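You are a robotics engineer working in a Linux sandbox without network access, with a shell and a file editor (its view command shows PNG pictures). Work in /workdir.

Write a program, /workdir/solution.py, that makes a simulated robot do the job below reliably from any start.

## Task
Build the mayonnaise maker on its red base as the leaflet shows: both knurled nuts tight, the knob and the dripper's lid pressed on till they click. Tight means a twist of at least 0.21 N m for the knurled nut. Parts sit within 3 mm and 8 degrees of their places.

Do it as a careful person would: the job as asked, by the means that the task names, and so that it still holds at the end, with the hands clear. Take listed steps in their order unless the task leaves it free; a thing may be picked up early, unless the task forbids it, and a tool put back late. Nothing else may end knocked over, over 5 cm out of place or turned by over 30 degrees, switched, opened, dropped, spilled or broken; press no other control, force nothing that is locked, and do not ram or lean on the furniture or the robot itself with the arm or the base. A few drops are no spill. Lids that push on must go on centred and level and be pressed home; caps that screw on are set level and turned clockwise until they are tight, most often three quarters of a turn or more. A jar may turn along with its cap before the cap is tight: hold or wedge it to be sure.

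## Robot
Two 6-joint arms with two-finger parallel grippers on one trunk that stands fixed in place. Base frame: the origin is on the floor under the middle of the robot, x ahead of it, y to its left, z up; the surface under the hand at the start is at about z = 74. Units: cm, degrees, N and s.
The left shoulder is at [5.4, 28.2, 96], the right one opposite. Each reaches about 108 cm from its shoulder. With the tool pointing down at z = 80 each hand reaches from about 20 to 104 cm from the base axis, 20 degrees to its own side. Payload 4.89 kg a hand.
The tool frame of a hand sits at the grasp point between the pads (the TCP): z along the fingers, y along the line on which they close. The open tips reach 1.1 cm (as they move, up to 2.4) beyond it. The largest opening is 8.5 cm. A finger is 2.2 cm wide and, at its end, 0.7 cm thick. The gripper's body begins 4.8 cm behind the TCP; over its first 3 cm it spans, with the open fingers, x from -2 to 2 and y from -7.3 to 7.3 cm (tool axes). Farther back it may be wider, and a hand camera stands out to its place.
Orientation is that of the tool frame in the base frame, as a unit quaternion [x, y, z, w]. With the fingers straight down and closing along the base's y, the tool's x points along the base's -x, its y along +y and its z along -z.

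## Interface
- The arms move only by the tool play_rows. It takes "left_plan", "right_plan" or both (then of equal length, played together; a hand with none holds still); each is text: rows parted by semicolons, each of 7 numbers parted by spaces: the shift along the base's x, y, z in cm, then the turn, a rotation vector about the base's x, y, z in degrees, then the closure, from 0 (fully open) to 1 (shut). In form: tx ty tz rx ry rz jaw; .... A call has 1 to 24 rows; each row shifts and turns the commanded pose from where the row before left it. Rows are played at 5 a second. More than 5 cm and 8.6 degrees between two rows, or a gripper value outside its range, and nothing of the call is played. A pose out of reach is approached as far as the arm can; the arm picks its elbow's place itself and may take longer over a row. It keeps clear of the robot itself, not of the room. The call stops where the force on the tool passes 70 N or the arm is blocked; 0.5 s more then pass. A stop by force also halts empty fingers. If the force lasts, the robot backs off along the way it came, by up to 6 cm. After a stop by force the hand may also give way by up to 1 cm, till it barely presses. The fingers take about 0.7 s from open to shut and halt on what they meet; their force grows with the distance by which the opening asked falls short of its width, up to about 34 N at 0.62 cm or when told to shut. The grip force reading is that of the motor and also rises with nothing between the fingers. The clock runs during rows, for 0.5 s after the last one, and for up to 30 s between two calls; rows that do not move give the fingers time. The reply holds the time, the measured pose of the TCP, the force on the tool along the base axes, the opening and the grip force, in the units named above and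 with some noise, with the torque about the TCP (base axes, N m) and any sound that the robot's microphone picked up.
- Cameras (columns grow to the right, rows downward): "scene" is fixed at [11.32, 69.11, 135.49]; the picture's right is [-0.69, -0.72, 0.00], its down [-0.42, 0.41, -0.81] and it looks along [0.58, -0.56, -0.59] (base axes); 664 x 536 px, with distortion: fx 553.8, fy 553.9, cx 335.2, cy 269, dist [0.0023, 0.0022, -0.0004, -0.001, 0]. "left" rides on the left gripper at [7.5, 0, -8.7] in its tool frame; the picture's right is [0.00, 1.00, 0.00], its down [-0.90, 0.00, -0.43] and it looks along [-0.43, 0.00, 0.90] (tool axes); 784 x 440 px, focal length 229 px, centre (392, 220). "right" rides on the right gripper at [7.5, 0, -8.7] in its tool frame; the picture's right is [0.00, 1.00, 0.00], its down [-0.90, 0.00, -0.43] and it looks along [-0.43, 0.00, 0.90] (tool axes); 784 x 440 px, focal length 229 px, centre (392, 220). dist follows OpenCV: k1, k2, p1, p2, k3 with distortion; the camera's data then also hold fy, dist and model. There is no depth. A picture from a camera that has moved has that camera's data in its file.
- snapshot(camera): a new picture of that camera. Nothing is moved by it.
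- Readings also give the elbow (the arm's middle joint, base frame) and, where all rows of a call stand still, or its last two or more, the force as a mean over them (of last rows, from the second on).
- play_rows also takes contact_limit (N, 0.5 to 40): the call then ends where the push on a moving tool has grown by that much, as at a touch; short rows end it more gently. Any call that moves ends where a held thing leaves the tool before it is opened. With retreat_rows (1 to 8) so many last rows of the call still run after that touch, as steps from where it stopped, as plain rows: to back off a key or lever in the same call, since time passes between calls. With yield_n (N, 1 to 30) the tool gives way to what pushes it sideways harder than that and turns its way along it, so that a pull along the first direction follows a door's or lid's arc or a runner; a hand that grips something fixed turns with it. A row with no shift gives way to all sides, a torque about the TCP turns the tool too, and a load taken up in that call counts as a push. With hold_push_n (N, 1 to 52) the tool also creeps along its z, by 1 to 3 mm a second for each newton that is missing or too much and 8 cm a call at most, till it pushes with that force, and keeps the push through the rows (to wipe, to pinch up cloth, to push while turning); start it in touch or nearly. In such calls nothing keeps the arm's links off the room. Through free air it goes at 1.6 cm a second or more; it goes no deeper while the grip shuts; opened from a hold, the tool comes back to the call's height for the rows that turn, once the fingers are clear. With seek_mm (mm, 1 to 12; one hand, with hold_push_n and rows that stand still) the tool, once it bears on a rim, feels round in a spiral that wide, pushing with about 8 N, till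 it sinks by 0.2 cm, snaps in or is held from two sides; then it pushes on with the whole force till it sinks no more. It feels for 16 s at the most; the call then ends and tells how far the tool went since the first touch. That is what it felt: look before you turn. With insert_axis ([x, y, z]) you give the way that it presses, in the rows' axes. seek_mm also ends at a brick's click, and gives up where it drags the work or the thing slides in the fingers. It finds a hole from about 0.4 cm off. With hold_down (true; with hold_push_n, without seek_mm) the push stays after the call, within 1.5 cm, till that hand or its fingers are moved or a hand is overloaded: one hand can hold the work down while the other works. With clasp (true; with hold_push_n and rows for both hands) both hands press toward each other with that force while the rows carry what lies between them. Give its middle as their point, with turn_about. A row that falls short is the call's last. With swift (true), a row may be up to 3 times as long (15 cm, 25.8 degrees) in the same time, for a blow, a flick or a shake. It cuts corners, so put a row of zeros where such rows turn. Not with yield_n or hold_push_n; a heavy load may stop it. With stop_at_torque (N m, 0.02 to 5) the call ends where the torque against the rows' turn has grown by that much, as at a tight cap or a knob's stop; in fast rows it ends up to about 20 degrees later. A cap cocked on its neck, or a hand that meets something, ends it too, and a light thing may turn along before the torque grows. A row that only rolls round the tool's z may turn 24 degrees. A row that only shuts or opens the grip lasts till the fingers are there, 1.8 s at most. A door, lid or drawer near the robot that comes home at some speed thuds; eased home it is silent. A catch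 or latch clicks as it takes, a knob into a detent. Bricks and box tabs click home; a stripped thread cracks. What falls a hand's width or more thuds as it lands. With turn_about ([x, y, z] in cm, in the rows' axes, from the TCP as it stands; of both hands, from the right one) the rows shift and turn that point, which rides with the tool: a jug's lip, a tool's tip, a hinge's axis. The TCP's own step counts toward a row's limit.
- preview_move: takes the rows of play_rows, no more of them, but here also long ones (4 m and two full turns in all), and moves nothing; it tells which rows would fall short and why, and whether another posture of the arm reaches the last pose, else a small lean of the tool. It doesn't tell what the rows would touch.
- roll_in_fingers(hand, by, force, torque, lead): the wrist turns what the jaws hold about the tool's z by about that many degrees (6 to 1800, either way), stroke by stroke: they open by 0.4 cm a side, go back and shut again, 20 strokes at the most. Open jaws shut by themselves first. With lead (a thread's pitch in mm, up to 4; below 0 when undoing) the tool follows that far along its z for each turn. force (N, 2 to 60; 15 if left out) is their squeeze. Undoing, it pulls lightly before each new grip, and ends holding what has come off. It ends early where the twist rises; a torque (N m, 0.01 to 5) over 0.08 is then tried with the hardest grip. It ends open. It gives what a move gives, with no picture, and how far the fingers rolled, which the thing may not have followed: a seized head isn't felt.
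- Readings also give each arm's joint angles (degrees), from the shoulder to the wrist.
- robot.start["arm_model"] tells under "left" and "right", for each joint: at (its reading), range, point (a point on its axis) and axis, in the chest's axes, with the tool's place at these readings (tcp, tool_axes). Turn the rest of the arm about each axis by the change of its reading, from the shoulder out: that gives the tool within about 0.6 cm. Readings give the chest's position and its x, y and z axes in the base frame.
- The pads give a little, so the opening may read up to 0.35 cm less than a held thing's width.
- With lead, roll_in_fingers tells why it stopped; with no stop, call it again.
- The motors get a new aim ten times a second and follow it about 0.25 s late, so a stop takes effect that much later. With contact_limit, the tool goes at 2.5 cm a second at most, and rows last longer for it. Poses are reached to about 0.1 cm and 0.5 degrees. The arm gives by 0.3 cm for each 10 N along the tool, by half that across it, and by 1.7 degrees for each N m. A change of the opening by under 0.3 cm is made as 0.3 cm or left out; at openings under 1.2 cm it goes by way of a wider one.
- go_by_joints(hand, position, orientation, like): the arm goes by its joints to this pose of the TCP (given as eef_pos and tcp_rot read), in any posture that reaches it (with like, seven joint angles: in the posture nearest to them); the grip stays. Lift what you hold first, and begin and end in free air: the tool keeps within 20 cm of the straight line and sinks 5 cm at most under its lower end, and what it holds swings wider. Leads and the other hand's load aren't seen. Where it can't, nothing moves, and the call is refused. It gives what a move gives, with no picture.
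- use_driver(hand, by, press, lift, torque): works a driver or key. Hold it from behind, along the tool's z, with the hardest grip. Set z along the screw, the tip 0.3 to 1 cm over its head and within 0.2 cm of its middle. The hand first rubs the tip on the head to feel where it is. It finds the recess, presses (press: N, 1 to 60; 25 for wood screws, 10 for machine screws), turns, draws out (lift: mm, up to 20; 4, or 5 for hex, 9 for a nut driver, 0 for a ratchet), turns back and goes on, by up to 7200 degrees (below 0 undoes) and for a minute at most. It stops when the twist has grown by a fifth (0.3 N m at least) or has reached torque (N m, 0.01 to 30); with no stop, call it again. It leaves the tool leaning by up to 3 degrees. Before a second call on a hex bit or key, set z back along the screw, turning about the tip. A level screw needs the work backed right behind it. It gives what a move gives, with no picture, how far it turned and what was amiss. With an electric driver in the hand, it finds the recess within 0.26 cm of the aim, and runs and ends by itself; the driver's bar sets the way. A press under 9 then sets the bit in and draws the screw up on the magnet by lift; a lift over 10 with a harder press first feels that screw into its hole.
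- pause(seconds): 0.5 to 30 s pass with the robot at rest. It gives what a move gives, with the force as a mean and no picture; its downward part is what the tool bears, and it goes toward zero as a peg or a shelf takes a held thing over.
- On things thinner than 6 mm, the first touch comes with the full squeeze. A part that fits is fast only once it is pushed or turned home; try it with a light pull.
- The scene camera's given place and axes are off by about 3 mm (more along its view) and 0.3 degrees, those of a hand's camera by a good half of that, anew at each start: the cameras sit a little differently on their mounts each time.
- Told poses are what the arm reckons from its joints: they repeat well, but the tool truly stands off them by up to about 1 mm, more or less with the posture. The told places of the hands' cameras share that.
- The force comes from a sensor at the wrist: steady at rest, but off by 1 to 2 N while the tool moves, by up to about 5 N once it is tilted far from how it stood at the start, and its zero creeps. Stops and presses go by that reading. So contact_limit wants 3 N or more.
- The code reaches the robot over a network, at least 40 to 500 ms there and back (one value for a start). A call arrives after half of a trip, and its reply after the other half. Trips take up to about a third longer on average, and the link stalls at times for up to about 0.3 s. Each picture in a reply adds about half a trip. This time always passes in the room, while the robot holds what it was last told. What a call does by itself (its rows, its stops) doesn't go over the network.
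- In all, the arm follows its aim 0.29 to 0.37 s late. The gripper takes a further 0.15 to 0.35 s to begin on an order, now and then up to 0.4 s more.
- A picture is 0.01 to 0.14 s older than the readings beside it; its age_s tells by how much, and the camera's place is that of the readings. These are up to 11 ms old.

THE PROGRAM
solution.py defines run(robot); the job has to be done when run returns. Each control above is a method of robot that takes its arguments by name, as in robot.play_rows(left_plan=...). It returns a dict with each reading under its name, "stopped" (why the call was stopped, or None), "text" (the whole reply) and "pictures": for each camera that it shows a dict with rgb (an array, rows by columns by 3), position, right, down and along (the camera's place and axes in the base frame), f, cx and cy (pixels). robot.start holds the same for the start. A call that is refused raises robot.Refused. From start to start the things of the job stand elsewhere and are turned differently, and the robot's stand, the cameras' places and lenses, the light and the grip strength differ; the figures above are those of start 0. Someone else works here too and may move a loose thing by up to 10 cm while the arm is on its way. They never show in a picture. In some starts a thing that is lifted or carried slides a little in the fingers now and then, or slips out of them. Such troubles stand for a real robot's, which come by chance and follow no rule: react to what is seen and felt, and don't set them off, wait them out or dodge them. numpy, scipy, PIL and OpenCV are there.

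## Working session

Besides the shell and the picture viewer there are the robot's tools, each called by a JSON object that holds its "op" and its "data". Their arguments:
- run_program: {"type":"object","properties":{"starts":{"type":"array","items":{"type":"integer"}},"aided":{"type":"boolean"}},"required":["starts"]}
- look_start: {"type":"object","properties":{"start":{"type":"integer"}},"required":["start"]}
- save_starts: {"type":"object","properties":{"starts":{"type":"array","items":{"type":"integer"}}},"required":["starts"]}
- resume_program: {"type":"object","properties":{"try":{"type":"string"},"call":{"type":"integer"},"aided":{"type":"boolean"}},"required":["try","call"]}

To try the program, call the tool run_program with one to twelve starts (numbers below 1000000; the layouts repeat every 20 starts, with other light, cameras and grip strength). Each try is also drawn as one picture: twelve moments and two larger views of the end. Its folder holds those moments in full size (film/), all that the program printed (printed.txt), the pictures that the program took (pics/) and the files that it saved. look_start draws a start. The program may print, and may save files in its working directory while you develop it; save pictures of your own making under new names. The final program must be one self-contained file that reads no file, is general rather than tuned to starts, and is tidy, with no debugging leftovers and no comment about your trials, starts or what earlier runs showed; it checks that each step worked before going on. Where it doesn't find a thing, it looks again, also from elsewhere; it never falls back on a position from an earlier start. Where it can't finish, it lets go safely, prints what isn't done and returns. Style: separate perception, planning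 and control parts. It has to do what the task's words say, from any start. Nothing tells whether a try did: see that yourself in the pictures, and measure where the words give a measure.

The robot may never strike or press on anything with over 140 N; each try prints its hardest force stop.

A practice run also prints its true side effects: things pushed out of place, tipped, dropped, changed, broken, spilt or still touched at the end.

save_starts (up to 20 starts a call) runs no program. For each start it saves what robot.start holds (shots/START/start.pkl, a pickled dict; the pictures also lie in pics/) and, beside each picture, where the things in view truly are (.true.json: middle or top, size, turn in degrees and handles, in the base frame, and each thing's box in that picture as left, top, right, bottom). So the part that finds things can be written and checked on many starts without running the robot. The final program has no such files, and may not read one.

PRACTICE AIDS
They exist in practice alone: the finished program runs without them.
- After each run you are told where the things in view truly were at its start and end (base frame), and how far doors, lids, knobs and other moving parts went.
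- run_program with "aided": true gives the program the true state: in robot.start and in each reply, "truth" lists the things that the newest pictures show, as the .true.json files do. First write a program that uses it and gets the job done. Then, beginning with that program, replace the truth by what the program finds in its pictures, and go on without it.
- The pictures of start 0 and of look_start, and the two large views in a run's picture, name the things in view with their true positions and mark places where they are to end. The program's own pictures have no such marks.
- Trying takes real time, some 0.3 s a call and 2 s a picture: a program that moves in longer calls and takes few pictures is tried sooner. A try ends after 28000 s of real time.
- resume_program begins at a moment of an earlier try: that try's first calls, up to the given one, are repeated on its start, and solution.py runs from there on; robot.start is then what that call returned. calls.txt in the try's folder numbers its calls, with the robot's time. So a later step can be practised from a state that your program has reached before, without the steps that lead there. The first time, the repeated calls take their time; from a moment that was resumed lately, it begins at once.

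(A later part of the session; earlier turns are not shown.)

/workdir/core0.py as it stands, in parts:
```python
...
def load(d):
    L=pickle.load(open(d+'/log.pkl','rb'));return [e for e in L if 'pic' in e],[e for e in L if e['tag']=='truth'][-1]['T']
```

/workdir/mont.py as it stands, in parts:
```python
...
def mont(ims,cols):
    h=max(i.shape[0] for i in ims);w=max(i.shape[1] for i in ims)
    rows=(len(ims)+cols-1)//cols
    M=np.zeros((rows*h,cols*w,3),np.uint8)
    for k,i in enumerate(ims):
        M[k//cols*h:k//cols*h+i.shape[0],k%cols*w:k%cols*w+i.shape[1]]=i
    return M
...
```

```bash
cd /workdir; cat solution.py | tail -n 90; cat meas.py m2.py g.py mont.py crop.py last.sh tab.py; ls runs shots shots/0 shots/0/pics
```

```text
def tip(w): return np.interp(w,[0,.9,1.73,2.52,3.44,5.12,6.84,8.52],[2.38,2.41,2.40,2.37,2.28,2.04,1.65,1.05])
class Arm:
    def __init__(s,bot,name): s.b=bot;s.n=name;s.jaw=float(np.clip(1-s.w/8.5,0,1));s.sync()
    def sync(s): s.cp=s.p;s.cR=s.R
    @property
    def p(s): return np.array(s.b.last[s.n+'_eef_pos'],float)
    @property
    def R(s): return Rot.from_quat(s.b.last[s.n+'_tcp_rot'])
    @property
    def f(s): return np.array(s.b.last[s.n+'_contact_force'],float)
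    @property
    def tq(s): return np.array(s.b.last[s.n+'_wrist_torque'],float)
    @property
    def w(s): return s.b.last[s.n+'_width']
    def rows(s,rows,**k):
        for i in range(0,len(rows),24):
            t=';'.join(' '.join('%.4f'%x for x in r) for r in rows[i:i+24])
            r=s.b.call('play_rows',**{s.n+'_plan':t},**k)
            if r['stopped'] or 'hold_push_n' in k or 'yield_n' in k: s.sync();break
            for q in rows[i:i+24]:
                s.cp=s.cp+q[:3];s.cR=Rot.from_rotvec(q[3:6],degrees=True)*s.cR
        return r
    def go(s,p=None,R=None,jaw=None,step=4.0,rstep=8.0,still=1,**k):
        if jaw is not None: s.jaw=jaw
        d=np.zeros(3) if p is None else np.array(p,float)-s.cp
        w=np.zeros(3) if R is None else (R*s.cR.inv()).as_rotvec(degrees=True)
        n=int(max(1,np.ceil(np.linalg.norm(d)/step),np.ceil(np.linalg.norm(w)/rstep)))
        r=s.rows([[*(d/n),*(w/n),s.jaw]]*n+[[0]*6+[s.jaw]]*still,**k)
        for i in range(3):
            if np.linalg.norm(s.cp-s.p)<.2: break
            print('lag',s.cp-s.p,r['text'].split('\n')[-1])
            s.rows([[0]*6+[s.jaw]]*2)
        return r
    def by(s,d,**k): return s.go(s.cp+np.array(d,float),**k)
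    def grip(s,width,n=1):
        s.jaw=float(np.clip(1-width/8.5,0,1))
        return s.rows([[0]*6+[s.jaw]]*n)
    def snap(s,tag=''):
        r=s.b.call('snapshot',camera=s.n);p=r['pictures'][s.n]
        s.b.log.append(dict(tag=tag,hand=s.n,pic={k:v for k,v in p.items()},p=s.p,q=s.R.as_quat(),w=s.w,truth=r.get('truth')))
        return p
    def camto(s,c,yaw=0,pitch=0,roll=0,**k):
        R=ori(yaw,pitch,roll);return s.go(np.array(c,float)-R.apply(CAM),R,**k)
    def say(s,t=''):
        print(t,s.n,'p',np.round(s.p,2),'rv',np.round((s.R*DOWN.inv()).as_rotvec(degrees=True),2),'f',s.f,'tq',s.tq,'w',s.w,s.b.last[s.n+'_finger_force'],'stop',(s.b.last['stopped'] or '')[:60],s.b.last['text'].split('chest axes')[-1].split('\n',1)[-1][:300] if s.b.last['text'].split('chest axes')[-1].count('\n') else '')
class Bot:
    def __init__(s,robot):
        s.r=robot;s.last=dict(robot.start);s.L=Arm(s,'left');s.R=Arm(s,'right');s.log=[]
    def call(s,name,**k):
        r=getattr(s.r,name)(**k)
        s.last.update(r)
        return r
    def save(s): pickle.dump(s.log,open('log.pkl','wb'))
def rz(a): return Rot.from_euler('z',a,degrees=True)
BY=-91.1;BC=np.array([64.57,10.61,0])
def loc(x,y,c=BC,yaw=BY): return (np.array([*c[:2],0])+rz(yaw).apply([x,y,0]))[:2]
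def run(robot):
    b=Bot(robot);L=b.L;R=b.R
    def pick(A,xy,tipz,w,yaw,pitch=0,opn=None,safe=96,tag=''):
        Rr=ori(yaw,pitch);opn=opn or w+2
        p=np.array([*xy,tipz])-Rr.apply([0,0,tip(w)])
        A.go([*A.cp[:2],max(safe,A.cp[2])]);A.go([*p[:2],safe],Rr,jaw=1-opn/8.5);A.go(p+[0,0,3]);A.go(p,contact_limit=8);A.say('at '+tag)
        A.grip(0,2);A.say('gripped');A.snap(tag+' gripped')
        return p
    def down(A,z,lim=8,step=.25):
        A.go([*A.cp[:2],z],step=step,contact_limit=lim,still=0);A.say('down')
    def tr(*n):
        for t in b.last['truth']:
            if t['name'] in n: print('  T',t['name'],t['centre'],t['yaw'],t['tilt'],t['foot_top_z'])
    R.go([55,-30,104])
    # bowl
    p=pick(L,(75.2-5.4,40.8),80.0,.2,-90,opn=2.5,tag='bowl')
    L.go([*p[:2],95]);L.snap('bowl up');L.say('up');tr('mixing bowl')
    L.go([*loc(0,-5.4),95],ori(BY));L.snap('bowl over');tr('mixing bowl')
    L.go([*L.cp[:2],p[2]+2.8]);down(L,p[2]+.5);L.snap('bowl in');tr('mixing bowl');L.grip(2.5,2);L.go([*L.cp[:2],96]);L.snap('bowl done');tr('mixing bowl')
    L.go([55,40,100],ori())
    for xy,k in(((70.6,-16.5),-1),((69.25,-21.3),1)):
        p=pick(R,xy,82.2,1.8,0,tag='pillar')
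        R.go([*p[:2],103]);R.snap('pillar up');R.say('up')
        R.go([*loc(8.5*k,0),103]);R.go([*R.cp[:2],p[2]+90.6-75.2+.5]);R.say('over');R.snap('pillar over');tr('tall pillar')
        down(R,p[2]+90.6-75.2-2);down(R,p[2]+.3,step=.5);R.snap('pillar in');R.grip(3.5,2);R.go([*R.cp[:2],96]);R.snap('pillar done');tr('tall pillar')
    R.go([55,-20,100])
    c=(55.56,37.95);Y=-67.84
    p=pick(L,loc(-6.3,.2,c,Y),74.12,3.6,Y+180,tag='deck')
    L.go([*p[:2],79]);L.snap('deck up');L.say('up');tr('gear deck')
    L.go([*p[:2],97]);L.snap('deck up');L.say('up');tr('gear deck')
    b.call('pause',seconds=10);L.snap('deck up');L.say('up');tr('gear deck')
    L.go([*loc(-6.3,0),97],ori(BY+180));L.go([*L.cp[:2],p[2]+90.6-74+1]);L.say('over');L.snap('deck over');tr('gear deck')
    down(L,p[2]+90.6-74-2);down(L,p[2]+10,step=.5);L.snap('deck in');tr('gear deck');L.grip(5.5,2);L.go([*L.cp[:2],96]);L.snap('deck done');tr('gear deck','mixer base')
    b.save()
from core0 import *
from cal0 import calib
import json,glob
from scipy.optimize import least_squares
from mont import mont
L,T=load('runs/006_start0')
M={h:calib([View(e) for e in L if e['hand']==h and e['tag'].startswith('cal')],T['mixer base'][0],np.array([1,1,1,1,1,1,9,9,.01,9,1,1e-3]),False) for h in('left','right')}
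OFF={'left':np.array([.085,-.03,-.135]),'right':np.array([.1,-.02,0])}
def V4(n,run='004_start0'):
    f=glob.glob(f'runs/{run}/pics/{n:03d}_*.png')[0];h='left' if 'left' in f else 'right'
    p=json.load(open(f[:-3]+'json'));p['rgb']=cv2.imread(f)[...,::-1];p['position']=np.array(p['position'])-OFF[h]
    v=View(dict(pic=p,w=8.5,tag=str(n),p=np.zeros(3)),True);v.mount=M[h][0];return v
def rect(v,B,half,res,grid=.5,gain=1.3):
    hx,hy=half;U,W=np.meshgrid(np.arange(-hx,hx,res),np.arange(hy,-hy,-res))
    q=v.proj(ap(B,np.stack([U,W,0*U],-1))).astype(np.float32)
    o=np.clip(cv2.remap(v.img[...,::-1].copy(),q[...,0],q[...,1],cv2.INTER_CUBIC)*gain,0,255).astype(np.uint8)
    for x in np.arange(-np.floor(hx/grid)*grid,hx,grid):
        for y in np.arange(-np.floor(hy/grid)*grid,hy,grid):
            c=(0,255,255) if (abs(x)<1e-6 or abs(y)<1e-6) else (255,0,255)
            big=abs(x-round(x))<1e-6 and abs(y-round(y))<1e-6
            cv2.drawMarker(o,(int(round((x+hx)/res)),int(round((hy-y)/res))),c,cv2.MARKER_CROSS,7 if big else 3,1)
    return o
def side(v,c,half,res,**k):
    e=v.pose[:3,3]-c;e[2]=0;e/=np.linalg.norm(e);B=np.eye(4);B[:3,0]=np.cross([0,0,1],e);B[:3,1]=[0,0,1];B[:3,2]=e;B[:3,3]=c
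    return rect(v,B,half,res,**k)
def ring(r,z,c=(0,0),n=40):
    a=np.arange(n)*2*np.pi/n;o=np.stack([np.cos(a),np.sin(a),0*a],1)
    return o*r+[c[0],c[1],z],np.stack([-o[:,1],o[:,0],0*a],1),o
def fitdims(V,model,x,names,w,Ls=(4,2,1.5,1.5),sig=None):
    x=np.array(x,float);x0=x.copy();sig=np.ones(len(x))*1 if sig is None else np.array(sig)
    for Lw in Ls:
        P,Tt,N=model(x);obs=[]
        for v in V:
            uv=v.proj(P);t=v.proj(P+.01*Tt)-uv;n=t[:,::-1]*[1,-1];n/=np.linalg.norm(n,axis=1)[:,None]
            n*=np.sign(((v.proj(P+.01*N)-uv)*n).sum(1))[:,None]
            tt,g=prof(v.img,uv,n,Lw);d,s=peak(tt,g@w if w is not None else np.linalg.norm(g,axis=2));ok=(s>25)&free(uv)
            obs.append((v,ok,(uv+d[:,None]*n)[ok],n[ok]))
        def res(x):
            P=model(x)[0];return np.concatenate([((v.proj(P[ok])-q)*n).sum(1) for v,ok,q,n in obs]+[(x-x0)/sig*.3])
        r=least_squares(res,x,loss='cauchy',f_scale=.3);x=r.x
    print(' '.join('%s=%.3f'%a for a in zip(names.split(),x)),'rms %.2f'%(1.48*np.median(np.abs(r.fun))),[o[1].sum() for o in obs]);return x
def cat(B,*E):
    P,Tt,N=[np.vstack(x) for x in zip(*E)];return ap(B,P),Tt@B[:3,:3].T,N@B[:3,:3].T
def seg(a,b,nrm,n=12):
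    a=np.array(a,float);b=np.array(b,float);l=np.linalg.norm(b-a);t=np.linspace(.08,.92,n)
    return a+t[:,None]*(b-a),np.tile((b-a)/l,(len(t),1)),np.tile(np.array(nrm,float),(len(t),1))
if __name__=='__main__':
    def deck(x):
        X,Y,yaw,z,a,b,e,l=x
        return cat(frame([X,Y,z],[0,0,yaw]),seg((-a,b,0),(a,b,0),(0,1,0)),seg((-a,-b,0),(a,-b,0),(0,-1,0)),*[s for k in(-1,1) for s in(seg((k*a,2,0),(k*a,b,0),(k,0,0)),seg((k*a,-2.5,0),(k*a,-b,0),(k,0,0)),seg((k*a,e,0),(k*l,e,0),(0,1,0)),seg((k*l,e,0),(k*l,-e,0),(k,0,0)))])
    V=[V4(n) for n in(2,4,7,9,12)]
    x=fitdims(V,deck,[55.6,37.9,-68,75,5,5.6,1.8,10],'X Y yaw z a b e l',np.ones(3)/3,Ls=(6,3,2,2),sig=[9]*8)
    B=frame([x[0],x[1],x[3]],[0,0,x[2]])
    a=rect(V[2],B,(10.5,6),1/64)
    b=rect(V4(43),frame([78.8,13,75],[0,0,-93.3]),(10.5,3),1/64)
    cv2.imwrite('v/a.png',np.vstack([a,b]))
from meas import *
r=1/70;h=(3.2,3.2)
def lab(o,t): cv2.putText(o,t,(4,16),0,.55,(0,255,255),1);return o
ims=[lab(side(V4(57),np.array([47.2,-2.9,77]),h,r),'gear z77'),
lab(rect(V4(55),frame([47.2,-2.9,75.2],[0,0,-61]),h,r),'gear top 75.2'),
lab(rect(V4(55),frame([47.2,-2.9,79.1],[0,0,-61]),(1.6,1.6),r/2),'gear top 79.1 x2'),
lab(rect(V4(62),frame([55.5,-9.9,75.2],[0,0,-56]),h,r),'crank 75.2'),
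lab(side(V4(64),np.array([45.6,-14.4,76]),h,r,gain=2),'knob 76'),
lab(side(V4(29),np.array([68.9,27.9,75]),h,r),'lid 75'),
lab(side(V4(74),np.array([67.7,-8,76]),h,r),'nut 76'),
lab(rect(V4(74),frame([67.7,-8,76.8]),(1.6,1.6),r/2),'nut top x2'),
lab(rect(V4(78),frame([70.6,-16.5,83.7]),(1.6,1.6),r/2),'pillar top x2'),
lab(side(V4(90),np.array([86.7,-9.9,85]),h,r),'beater 85'),
lab(rect(V4(88),frame([86.7,-9.9,84.8],[0,0,-121]),h,r),'beater top 84.8'),
lab(side(V4(36),np.array([64.72,19.1,90]),(1.6,1.6),r/2),'rod 90 x2'),
]
cv2.imwrite('v/a.png',mont(ims,4))
import json,numpy as np,cv2
def cam(f):
    d=json.load(open(f.replace('.png','.json')))
    for k in('position','right','down','along'): d[k]=np.array(d[k])
    return d
def ray(c,u,v):
    r=c['along']+c['right']*(u-c['cx'])/c['f']+c['down']*(v-c['cy'])/c['f']
    return r/np.linalg.norm(r)
def onz(c,u,v,z):
    r=ray(c,u,v);return c['position']+r*(z-c['position'][2])/r[2]
def proj(c,P):
    d=np.asarray(P,float)-c['position'];w=d@c['along']
    return np.stack([c['cx']+c['f']*(d@c['right'])/w,c['cy']+c['f']*(d@c['down'])/w],-1)
def tri(obs):
    A=np.zeros((3,3));b=np.zeros(3)
    for c,u,v in obs:
        r=ray(c,u,v);M=np.eye(3)-np.outer(r,r);A+=M;b+=M@c['position']
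    return np.linalg.solve(A,b)
def rect(f,ctr,yaw,z,half,res,grid=1.0,gain=1.3):
    c=cam(f);im=cv2.imread(f)
    hx,hy=half
    u=np.arange(-hx,hx,res);v=np.arange(hy,-hy,-res)
    U,V=np.meshgrid(u,v);a=np.radians(yaw)
    P=np.stack([ctr[0]+U*np.cos(a)-V*np.sin(a),ctr[1]+U*np.sin(a)+V*np.cos(a),0*U+z],-1)
    q=proj(c,P).astype(np.float32)-0.5
    o=cv2.remap(im,q[...,0],q[...,1],cv2.INTER_CUBIC)
    o=np.clip(o*gain,0,255).astype(np.uint8)
    if grid:
        for x in np.arange(-np.floor(hx/grid)*grid,hx,grid):
            for y in np.arange(-np.floor(hy/grid)*grid,hy,grid):
                cv2.drawMarker(o,(int(round((x+hx)/res)),int(round((hy-y)/res))),(255,0,255) if (abs(x)>1e-6 and abs(y)>1e-6) else (0,255,255),cv2.MARKER_CROSS,5,1)
    return o
import sys,cv2,numpy as np
def mont(ims,cols):
    h=max(i.shape[0] for i in ims);w=max(i.shape[1] for i in ims)
    rows=(len(ims)+cols-1)//cols
    M=np.zeros((rows*h,cols*w,3),np.uint8)
    for k,i in enumerate(ims):
        M[k//cols*h:k//cols*h+i.shape[0],k%cols*w:k%cols*w+i.shape[1]]=i
    return M
if __name__=='__main__':
    out=sys.argv[1];cols=int(sys.argv[2]);sc=float(sys.argv[3])
    ims=[cv2.resize(cv2.imread(f),None,fx=sc,fy=sc,interpolation=cv2.INTER_AREA if sc<1 else cv2.INTER_CUBIC) for f in sys.argv[4:]]
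    cv2.imwrite(out,mont(ims,cols))
import sys,cv2,numpy as np,glob
from mont import mont
# crop.py out cols scale x0 y0 x1 y1 gain files
out=sys.argv[1];cols=int(sys.argv[2]);sc=float(sys.argv[3]);x0,y0,x1,y1=map(int,sys.argv[4:8]);g=float(sys.argv[8])
ims=[]
for f in sys.argv[9:]:
    im=cv2.imread(f)[y0:y1,x0:x1]
    im=cv2.resize(im,None,fx=sc,fy=sc,interpolation=cv2.INTER_CUBIC)
    im=np.clip(im*g,0,255).astype(np.uint8)
    cv2.putText(im,f.split('/')[-1][:-4],(4,16),0,.55,(0,255,255),1)
    ims.append(im)
cv2.imwrite(out,mont(ims,cols))
ls -d /workdir/runs/* | sort -V | tail -${1:-1}
import json,collections,pickle
T=collections.defaultdict(list)
for s in range(20):
    seen={}
    for c in ['scene','left','right']:
        for t in json.load(open(f'shots/{s}/pics/000_{c}.true.json'))['things']:
            seen[(t['name'],tuple(t['centre']))]=t
    for (n,c),t in seen.items(): T[n].append((s,c,t['yaw'],t['size'],t['foot_top_z'],[k for k in t if k not in('name','centre','size','yaw','tilt','foot_top_z','box')]))
for n,l in T.items():
    print(n)
    for x in l: print('  ',*x)
for s in range(20):
    d=pickle.load(open(f'shots/{s}/start.pkl','rb'))
    print(s,d['left_eef_pos'],d['right_eef_pos'],d['pictures']['scene']['position'],d['pictures']['scene']['f'],d['pictures']['left']['f'],d['pictures']['right']['f'],d['pictures']['left']['rgb'].shape,d['pictures']['scene']['rgb'].shape, d['chest position'])
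runs:
002_start1
003_start0
004_start0
005_start0
006_start0
006_start2
006_start5
006_start9
007_start0

shots:
0
1
10
11
12
13
14
15
16
17
18
19
2
3
4
5
6
7
8
9

shots/0:
pics
start.pkl

shots/0/pics:
000_left.json
000_left.png
000_left.true.json
000_right.json
000_right.png
000_right.true.json
000_scene.json
000_scene.png
000_scene.true.json
```

View /workdir/start0/pics/000_scene.png

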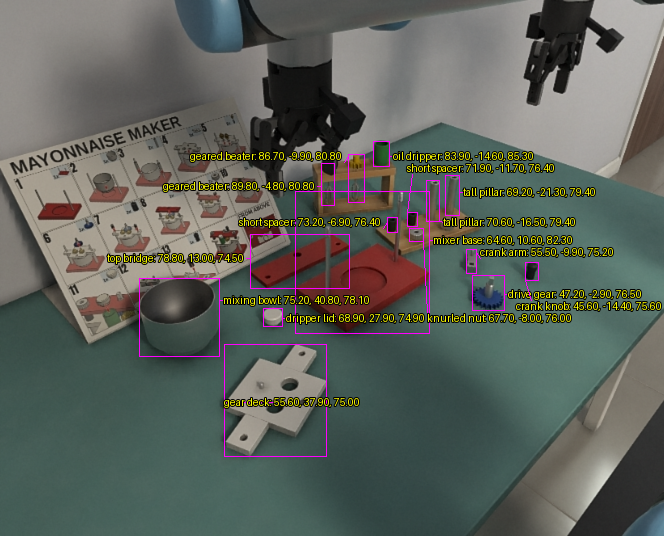

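```bash
cd /workdir; python -c "
import pickle
L=pickle.load(open('runs/006_start0/log.pkl','rb'))
print([(i,e['tag'],e.get('hand','')[:1]) for i,e in enumerate(L)])
T=[e for e in L if e['tag']=='truth'][-1]['T']
for k,v in T.items():
    for t in v: print(k,t)
"; cat runs/007_start0/printed.txt | tail -30; ls v pics
```

```text
[(0, 'survey0', 'l'), (1, 'survey1', 'l'), (2, 'cal0', 'l'), (3, 'cal1', 'l'), (4, 'cal2', 'l'), (5, 'cal3', 'l'), (6, 'cal4', 'l'), (7, 'cal5', 'l'), (8, 'cal6', 'l'), (9, 'bridge', 'l'), (10, 'lid', 'l'), (11, 'bowl', 'l'), (12, 'deck', 'l'), (13, 'deck1', 'l'), (14, 'survey0', 'r'), (15, 'survey1', 'r'), (16, 'cal0', 'r'), (17, 'cal1', 'r'), (18, 'cal2', 'r'), (19, 'cal3', 'r'), (20, 'cal4', 'r'), (21, 'cal5', 'r'), (22, 'cal6', 'r'), (23, 'geared beater', 'r'), (24, 'oil dripper', 'r'), (25, 'tall pillar', 'r'), (26, 'short spacer', 'r'), (27, 'knurled nut', 'r'), (28, 'drive gear', 'r'), (29, 'crank arm', 'r'), (30, 'crank knob', 'r'), (31, 'crank knob near', 'r'), (32, 'crank arm near', 'r'), (33, 'drive gear near', 'r'), (34, 'knurled nut near', 'r'), (35, 'tall pillar near', 'r'), (36, 'geared beater near', 'r'), (37, 'truth', '')]
mixer base {'name': 'mixer base', 'centre': [64.6, 10.6, 82.3], 'size': [21.0, 13.0, 16.7], 'yaw': -91.0, 'tilt': 0, 'foot_top_z': [74.0, 90.6]}
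mixing bowl {'name': 'mixing bowl', 'centre': [75.2, 40.8, 78.1], 'size': [11.2, 11.0, 8.2], 'yaw': -82.0, 'tilt': 0, 'foot_top_z': [74.0, 82.2]}
gear deck {'name': 'gear deck', 'centre': [55.6, 37.9, 75.0], 'size': [20.0, 11.2, 2.1], 'yaw': -68.0, 'tilt': 0, 'foot_top_z': [74.0, 76.1]}
geared beater {'name': 'geared beater', 'centre': [89.8, -4.8, 80.8], 'size': [3.4, 3.4, 11.2], 'yaw': -121.0, 'tilt': 0, 'foot_top_z': [75.1, 86.4]}
geared beater {'name': 'geared beater', 'centre': [86.7, -9.9, 80.8], 'size': [3.4, 3.4, 11.2], 'yaw': -121.0, 'tilt': 0, 'foot_top_z': [75.1, 86.4]}
drive gear {'name': 'drive gear', 'centre': [47.2, -2.9, 76.5], 'size': [5.4, 5.4, 5.1], 'yaw': -61.0, 'tilt': 0, 'foot_top_z': [74.0, 79.1]}
top bridge {'name': 'top bridge', 'centre': [78.8, 13.0, 74.5], 'size': [20.0, 5.4, 1.0], 'yaw': -93.0, 'tilt': 0, 'foot_top_z': [74.0, 75.0]}
crank arm {'name': 'crank arm', 'centre': [55.5, -9.9, 75.2], 'size': [5.0, 1.7, 2.4], 'yaw': -56.0, 'tilt': 0, 'foot_top_z': [74.0, 76.4]}
oil dripper {'name': 'oil dripper', 'centre': [83.9, -14.6, 85.3], 'size': [3.2, 3.2, 6.6], 'yaw': -121.0, 'tilt': 0, 'foot_top_z': [82.0, 88.6]}
tall pillar {'name': 'tall pillar', 'centre': [70.6, -16.5, 79.4], 'size': [1.8, 1.8, 8.5], 'yaw': -105.0, 'tilt': 0, 'foot_top_z': [75.2, 83.7]}
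tall pillar {'name': 'tall pillar', 'centre': [69.2, -21.3, 79.4], 'size': [1.8, 1.8, 8.5], 'yaw': -105.0, 'tilt': 0, 'foot_top_z': [75.2, 83.7]}
short spacer {'name': 'short spacer', 'centre': [73.2, -6.9, 76.4], 'size': [1.8, 1.8, 2.5], 'yaw': -105.0, 'tilt': 0, 'foot_top_z': [75.2, 77.7]}
short spacer {'name': 'short spacer', 'centre': [71.9, -11.7, 76.4], 'size': [1.8, 1.8, 2.5], 'yaw': -105.0, 'tilt': 0, 'foot_top_z': [75.2, 77.7]}
crank knob {'name': 'crank knob', 'centre': [45.6, -14.4, 75.6], 'size': [1.9, 1.9, 3.2], 'yaw': -66.0, 'tilt': 0, 'foot_top_z': [74.0, 77.2]}
dripper lid {'name': 'dripper lid', 'centre': [68.9, 27.9, 74.9], 'size': [3.2, 3.2, 1.9], 'yaw': -78.0, 'tilt': 0, 'foot_top_z': [74.0, 75.9]}
knurled nut {'name': 'knurled nut', 'centre': [67.7, -8.0, 76.0], 'size': [2.8, 2.8, 1.6], 'yaw': -105.0, 'tilt': 0, 'foot_top_z': [75.2, 76.8]}
  T tall pillar [69.2, -21.3, 79.4] -105.0 0 [75.2, 83.7]
down right p [64.7  19.09 98.01] rv [-0.11  0.11  0.  ] f [ 0.  -0.2  0.1] tq [0.04 0.   0.  ] w 1.68 33.9 stop  
down right p [64.76 19.11 85.59] rv [0.   0.11 0.  ] f [0.  0.3 0.9] tq [-0.05 -0.04  0.01] w 1.68 33.6 stop stopped in row 3 (right hand): the force on the tool changed stopped in row 3 (right hand): the force on the tool changed by as much as was asked; the commanded pose now lies on the row's line, as far along as the tool got
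  T tall pillar [64.6, 19.1, 80.4] -111.0 0 [76.2, 84.7]
  T tall pillar [69.2, -21.3, 79.4] -105.0 0 [75.2, 83.7]
at pillar right p [ 69.29 -21.28  84.63] rv [-0.11  0.11  0.  ] f [-0.4  0.2  0.3] tq [-0.04 -0.05  0.  ] w 3.76 0.1 stop  
gripped right p [ 69.22 -21.26  84.61] rv [0.   0.11 0.  ] f [-0.3  0.5  0.3] tq [-0.01  0.    0.01] w 1.68 34.2 stop  
up right p [ 69.22 -21.28 103.03] rv [ 0.   -0.11  0.  ] f [-0.3  0.3 -0.9] tq [-0.04 -0.03 -0.01] w 1.68 33.8 stop  
over right p [ 64.35   2.13 100.49] rv [ 0.   -0.11  0.  ] f [-0.1  0.4  0.3] tq [-0.06 -0.01  0.01] w 1.68 33.5 stop  
  T tall pillar [64.6, 19.1, 80.4] -111.0 0 [76.2, 84.7]
  T tall pillar [64.4, 2.1, 95.3] -112.0 1 [91.0, 99.6]
down right p [ 64.36   2.12 100.06] rv [ 0.   -0.11  0.  ] f [-0.2  0.9  1.2] tq [-0.1  -0.08  0.  ] w 1.68 33.9 stop stopped in row 5 (right hand): the force on the tool changed stopped in row 5 (right hand): the force on the tool changed by as much as was asked; the commanded pose now lies on the row's line, as far along as the tool got
down right p [ 64.35   2.12 100.06] rv [ 0.   -0.23  0.  ] f [-0.5  0.6  1.3] tq [-0.1 -0.1  0. ] w 1.68 33.6 stop stopped in row 3 (right hand): the force on the tool changed stopped in row 3 (right hand): the force on the tool changed by as much as was asked; the commanded pose now lies on the row's line, as far along as the tool got
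  T tall pillar [64.6, 19.1, 80.4] -111.0 0 [76.2, 84.7]
  T tall pillar [64.3, 1.5, 94.8] -113.0 7 [90.4, 99.2]
at deck left p [53.24 43.87 76.38] rv [ -0.54  -0.14 112.02] f [-0.3 -0.5  0.5] tq [ 0.08 -0.04  0.01] w 5.59 0.2 stop  
gripped left p [53.25 43.88 76.39] rv [ -0.54  -0.14 112.02] f [-0.1 -0.2  0.6] tq [0.05 0.   0.01] w 3.6 33.9 stop  
up left p [53.23 43.9  78.98] rv [ -0.27  -0.27 112.02] f [-0.1  0.  -0.9] tq [ 0.08  0.04 -0.01] w 3.6 33.6 stop  
  T gear deck [55.5, 37.9, 77.7] -68.0 0 [76.6, 78.7]
up left p [53.25 43.92 96.97] rv [ -0.27  -0.27 112.02] f [-0.4  0.4 -0.7] tq [ 0.03 -0.02 -0.02] w 3.6 33.7 stop  
  T gear deck [55.5, 37.9, 95.7] -68.0 0 [94.6, 96.8]
up left p [53.25 43.91 96.96] rv [ -0.27  -0.27 112.02] f [-0.4  0.  -1. ] tq [ 0.09 -0.01 -0.02] w 3.6 33.8 stop  
  T gear deck [55.5, 37.9, 95.7] -68.0 0 [94.6, 96.8]
over left p [64.58 16.92 93.94] rv [-0.51 -0.38 88.54] f [ 0.2  0.  -0.8] tq [0.09 0.04 0.01] w 3.6 33.8 stop  
  T gear deck [64.3, 10.5, 92.6] -91.0 0 [91.5, 93.7]
down left p [64.54 16.96 91.09] rv [-1.4   0.38 88.86] f [ 0.2 -1.5  3.4] tq [-0.35 -0.04  0.1 ] w 3.6 33.4 stop  
down left p [64.55 17.06 87.85] rv [-0.25 -0.63 88.7 ] f [0.1 2.  1.5] tq [ 0.11 -0.05  0.05] w 3.6 33.7 stop stopped in row 9 (left hand): the force on the tool changed  stopped in row 9 (left hand): the force on the tool changed by as much as was asked; the commanded pose now lies on the row's line, as far along as the tool got
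  T gear deck [64.2, 11.1, 88.4] -91.0 17 [84.5, 92.4]
  T mixer base [63.0, 11.2, 82.3] -81.0 0 [74.0, 90.6]
  T gear deck [64.1, 11.2, 85.6] -91.0 7 [83.4, 87.7]
pics:

v:
a.png
b.png
leaf0.png
leaf1.png
leaf2.png
leaf3.png
```

```bash
cd /workdir; python -c "
import pickle,cv2,numpy as np
from mont import mont
L=pickle.load(open('runs/007_start0/log.pkl','rb'))
print([(i,e['tag']) for i,e in enumerate(L)])
ims=[]
for e in L:
    if e['tag'] in('bowl up','bowl over','pillar over','deck over'):
        o=e['pic']['rgb'][...,::-1].copy();cv2.putText(o,e['tag'],(4,16),0,.55,(0,255,255),1);ims.append(o)
cv2.imwrite('v/a.png',mont([ims[0],ims[1],ims[2],ims[4]],2))
"; head -24 runs/007_start0/printed.txt
```

```text
[(0, 'bowl gripped'), (1, 'bowl up'), (2, 'bowl over'), (3, 'bowl in'), (4, 'bowl done'), (5, 'pillar gripped'), (6, 'pillar up'), (7, 'pillar over'), (8, 'pillar in'), (9, 'pillar done'), (10, 'pillar gripped'), (11, 'pillar up'), (12, 'pillar over'), (13, 'pillar in'), (14, 'pillar done'), (15, 'deck gripped'), (16, 'deck up'), (17, 'deck up'), (18, 'deck up'), (19, 'deck over'), (20, 'deck in'), (21, 'deck done')]
at bowl left p [69.88 40.8  82.4 ] rv [ -0.13   0.13 -90.  ] f [0.  0.  0.6] tq [ 0.01 -0.01  0.02] w 2.52 0.1 stop  
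gripped left p [69.88 40.79 82.4 ] rv [ -0.13   0.13 -90.16] f [-0.2 -0.1  1. ] tq [ 0.   -0.03  0.02] w 0.48 31.5 stop  
up left p [69.86 40.8  94.98] rv [ -0.25   0.25 -90.  ] f [ 0.3 -0.7 -1.2] tq [ 0.11  0.13 -0.01] w 0.48 31.9 stop  
  T mixing bowl [75.2, 40.8, 90.6] -81.0 0 [86.5, 94.8]
  T mixing bowl [64.6, 10.9, 90.7] -83.0 5 [86.0, 95.4]
down left p [59.27 10.73 84.75] rv [  0.26  -0.51 -90.97] f [ 0.6 -1.2  0.8] tq [0.12 0.06 0.01] w 0.48 31.5 stop stopped in row 5 (left hand): the force on the tool changed  stopped in row 5 (left hand): the force on the tool changed by as much as was asked; the commanded pose now lies on the row's line, as far along as the tool got
  T mixing bowl [64.7, 10.8, 80.6] -83.0 5 [75.9, 85.2]
  T mixing bowl [64.2, 11.1, 80.2] -82.0 8 [75.3, 85.1]
at pillar right p [ 70.58 -16.47  84.61] rv [-0.11  0.11  0.  ] f [-0.1  0.6 -0.1] tq [-0.09 -0.02  0.01] w 3.79 0.2 stop  
gripped right p [ 70.58 -16.47  84.61] rv [-0.11  0.11  0.  ] f [-0.1  0.6 -0.2] tq [-0.06 -0.01  0.01] w 1.68 34.1 stop  
up right p [ 70.62 -16.47 102.97] rv [-0.11  0.11  0.  ] f [ 0.  -0.1 -0.2] tq [ 0.02 -0.01  0.  ] w 1.68 33.6 stop  
over right p [ 64.69  19.09 100.52] rv [0.   0.11 0.  ] f [-0.2  0.3  0.3] tq [-0.04 -0.03  0.01] w 1.68 33.7 stop  
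  T tall pillar [64.6, 19.1, 95.4] -111.0 0 [91.1, 99.6]
  T tall pillar [69.2, -21.3, 79.4] -105.0 0 [75.2, 83.7]
down right p [64.7  19.09 98.01] rv [-0.11  0.11  0.  ] f [ 0.  -0.2  0.1] tq [0.04 0.   0.  ] w 1.68 33.9 stop  
down right p [64.76 19.11 85.59] rv [0.   0.11 0.  ] f [0.  0.3 0.9] tq [-0.05 -0.04  0.01] w 1.68 33.6 stop stopped in row 3 (right hand): the force on the tool changed stopped in row 3 (right hand): the force on the tool changed by as much as was asked; the commanded pose now lies on the row's line, as far along as the tool got
  T tall pillar [64.6, 19.1, 80.4] -111.0 0 [76.2, 84.7]
  T tall pillar [69.2, -21.3, 79.4] -105.0 0 [75.2, 83.7]
at pillar right p [ 69.29 -21.28  84.63] rv [-0.11  0.11  0.  ] f [-0.4  0.2  0.3] tq [-0.04 -0.05  0.  ] w 3.76 0.1 stop  
gripped right p [ 69.22 -21.26  84.61] rv [0.   0.11 0.  ] f [-0.3  0.5  0.3] tq [-0.01  0.    0.01] w 1.68 34.2 stop  
up right p [ 69.22 -21.28 103.03] rv [ 0.   -0.11  0.  ] f [-0.3  0.3 -0.9] tq [-0.04 -0.03 -0.01] w 1.68 33.8 stop  
over right p [ 64.35   2.13 100.49] rv [ 0.   -0.11  0.  ] f [-0.1  0.4  0.3] tq [-0.06 -0.01  0.01] w 1.68 33.5 stop  
  T tall pillar [64.6, 19.1, 80.4] -111.0 0 [76.2, 84.7]
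  T tall pillar [64.4, 2.1, 95.3] -112.0 1 [91.0, 99.6]
```

View /workdir/v/a.png

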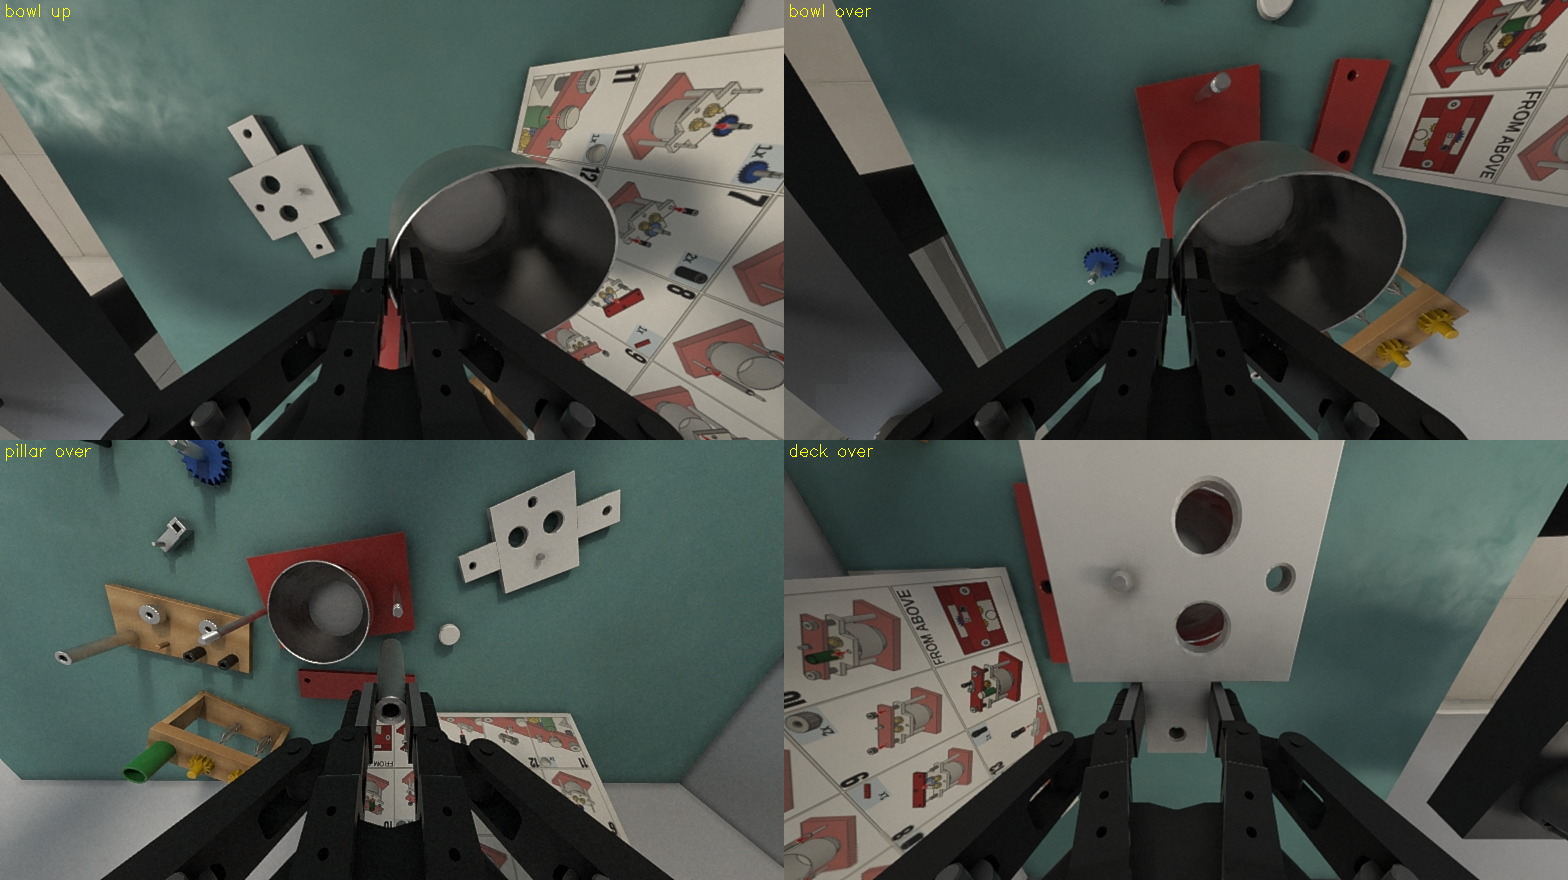

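```bash
cd /workdir; rm -f v/a.png; python m2.py; python -c "
import pickle,numpy as np
np.set_printoptions(suppress=True,precision=2)
d=pickle.load(open('shots/0/start.pkl','rb'))
print(d['arm_model']['right'])
for s in range(20):
    d=pickle.load(open(f'shots/{s}/start.pkl','rb'));print(d['chest position'],end=' ')
"
```

```text
{'at': [4.92, 3.09, 0.0, 101.68, 104.8, 89.99, 4.92], 'range': [[-170.0, 170.0], [-95.0, 112.0], [0.0, 0.0], [2.0, 164.0], [-66.0, 273.0], [-170.0, 170.0], [-175.0, 175.0]], 'point': [[6.0, -42.0, 0.0], [4.82, -28.25, 0.0], [4.82, -28.25, 0.0], [8.22, -41.11, 42.44], [45.99, -37.86, 32.45], [44.9, -25.2, 32.45], [54.87, -24.34, 22.45]], 'axis': [[0.0, 0.0, 1.0], [-0.0858, 0.9963, 0.0], [0.0, 0.0, 0.0], [-0.0858, 0.9963, 0.0], [0.0858, -0.9963, 0.0], [-0.9963, -0.0858, -0.0006], [0.0006, 0.0003, -1.0]], 'slides': [False, False, False, False, False, False, False], 'tcp': [54.87, -24.34, 8.25], 'tool_axes': [[-1.0, -0.0001, -0.0006], [-0.0001, 1.0, 0.0003], [0.0006, 0.0003, -1.0]]}
[-0.01, -0.01, 95.99] [0.0, 0.0, 96.0] [0.01, 0.01, 96.0] [-0.02, 0.01, 95.99] [0.0, -0.01, 96.0] [-0.01, 0.0, 96.01] [0.01, 0.0, 95.99] [0.01, -0.0, 96.0] [-0.03, 0.0, 96.01] [-0.01, -0.01, 95.99] [0.0, 0.01, 96.01] [-0.01, -0.01, 96.02] [0.01, -0.01, 96.0] [-0.01, -0.0, 96.0] [0.0, -0.02, 96.01] [0.01, 0.01, 95.98] [-0.01, 0.01, 96.0] [0.01, -0.0, 96.02] [0.0, -0.01, 96.0] [0.0, -0.0, 96.0] 
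```

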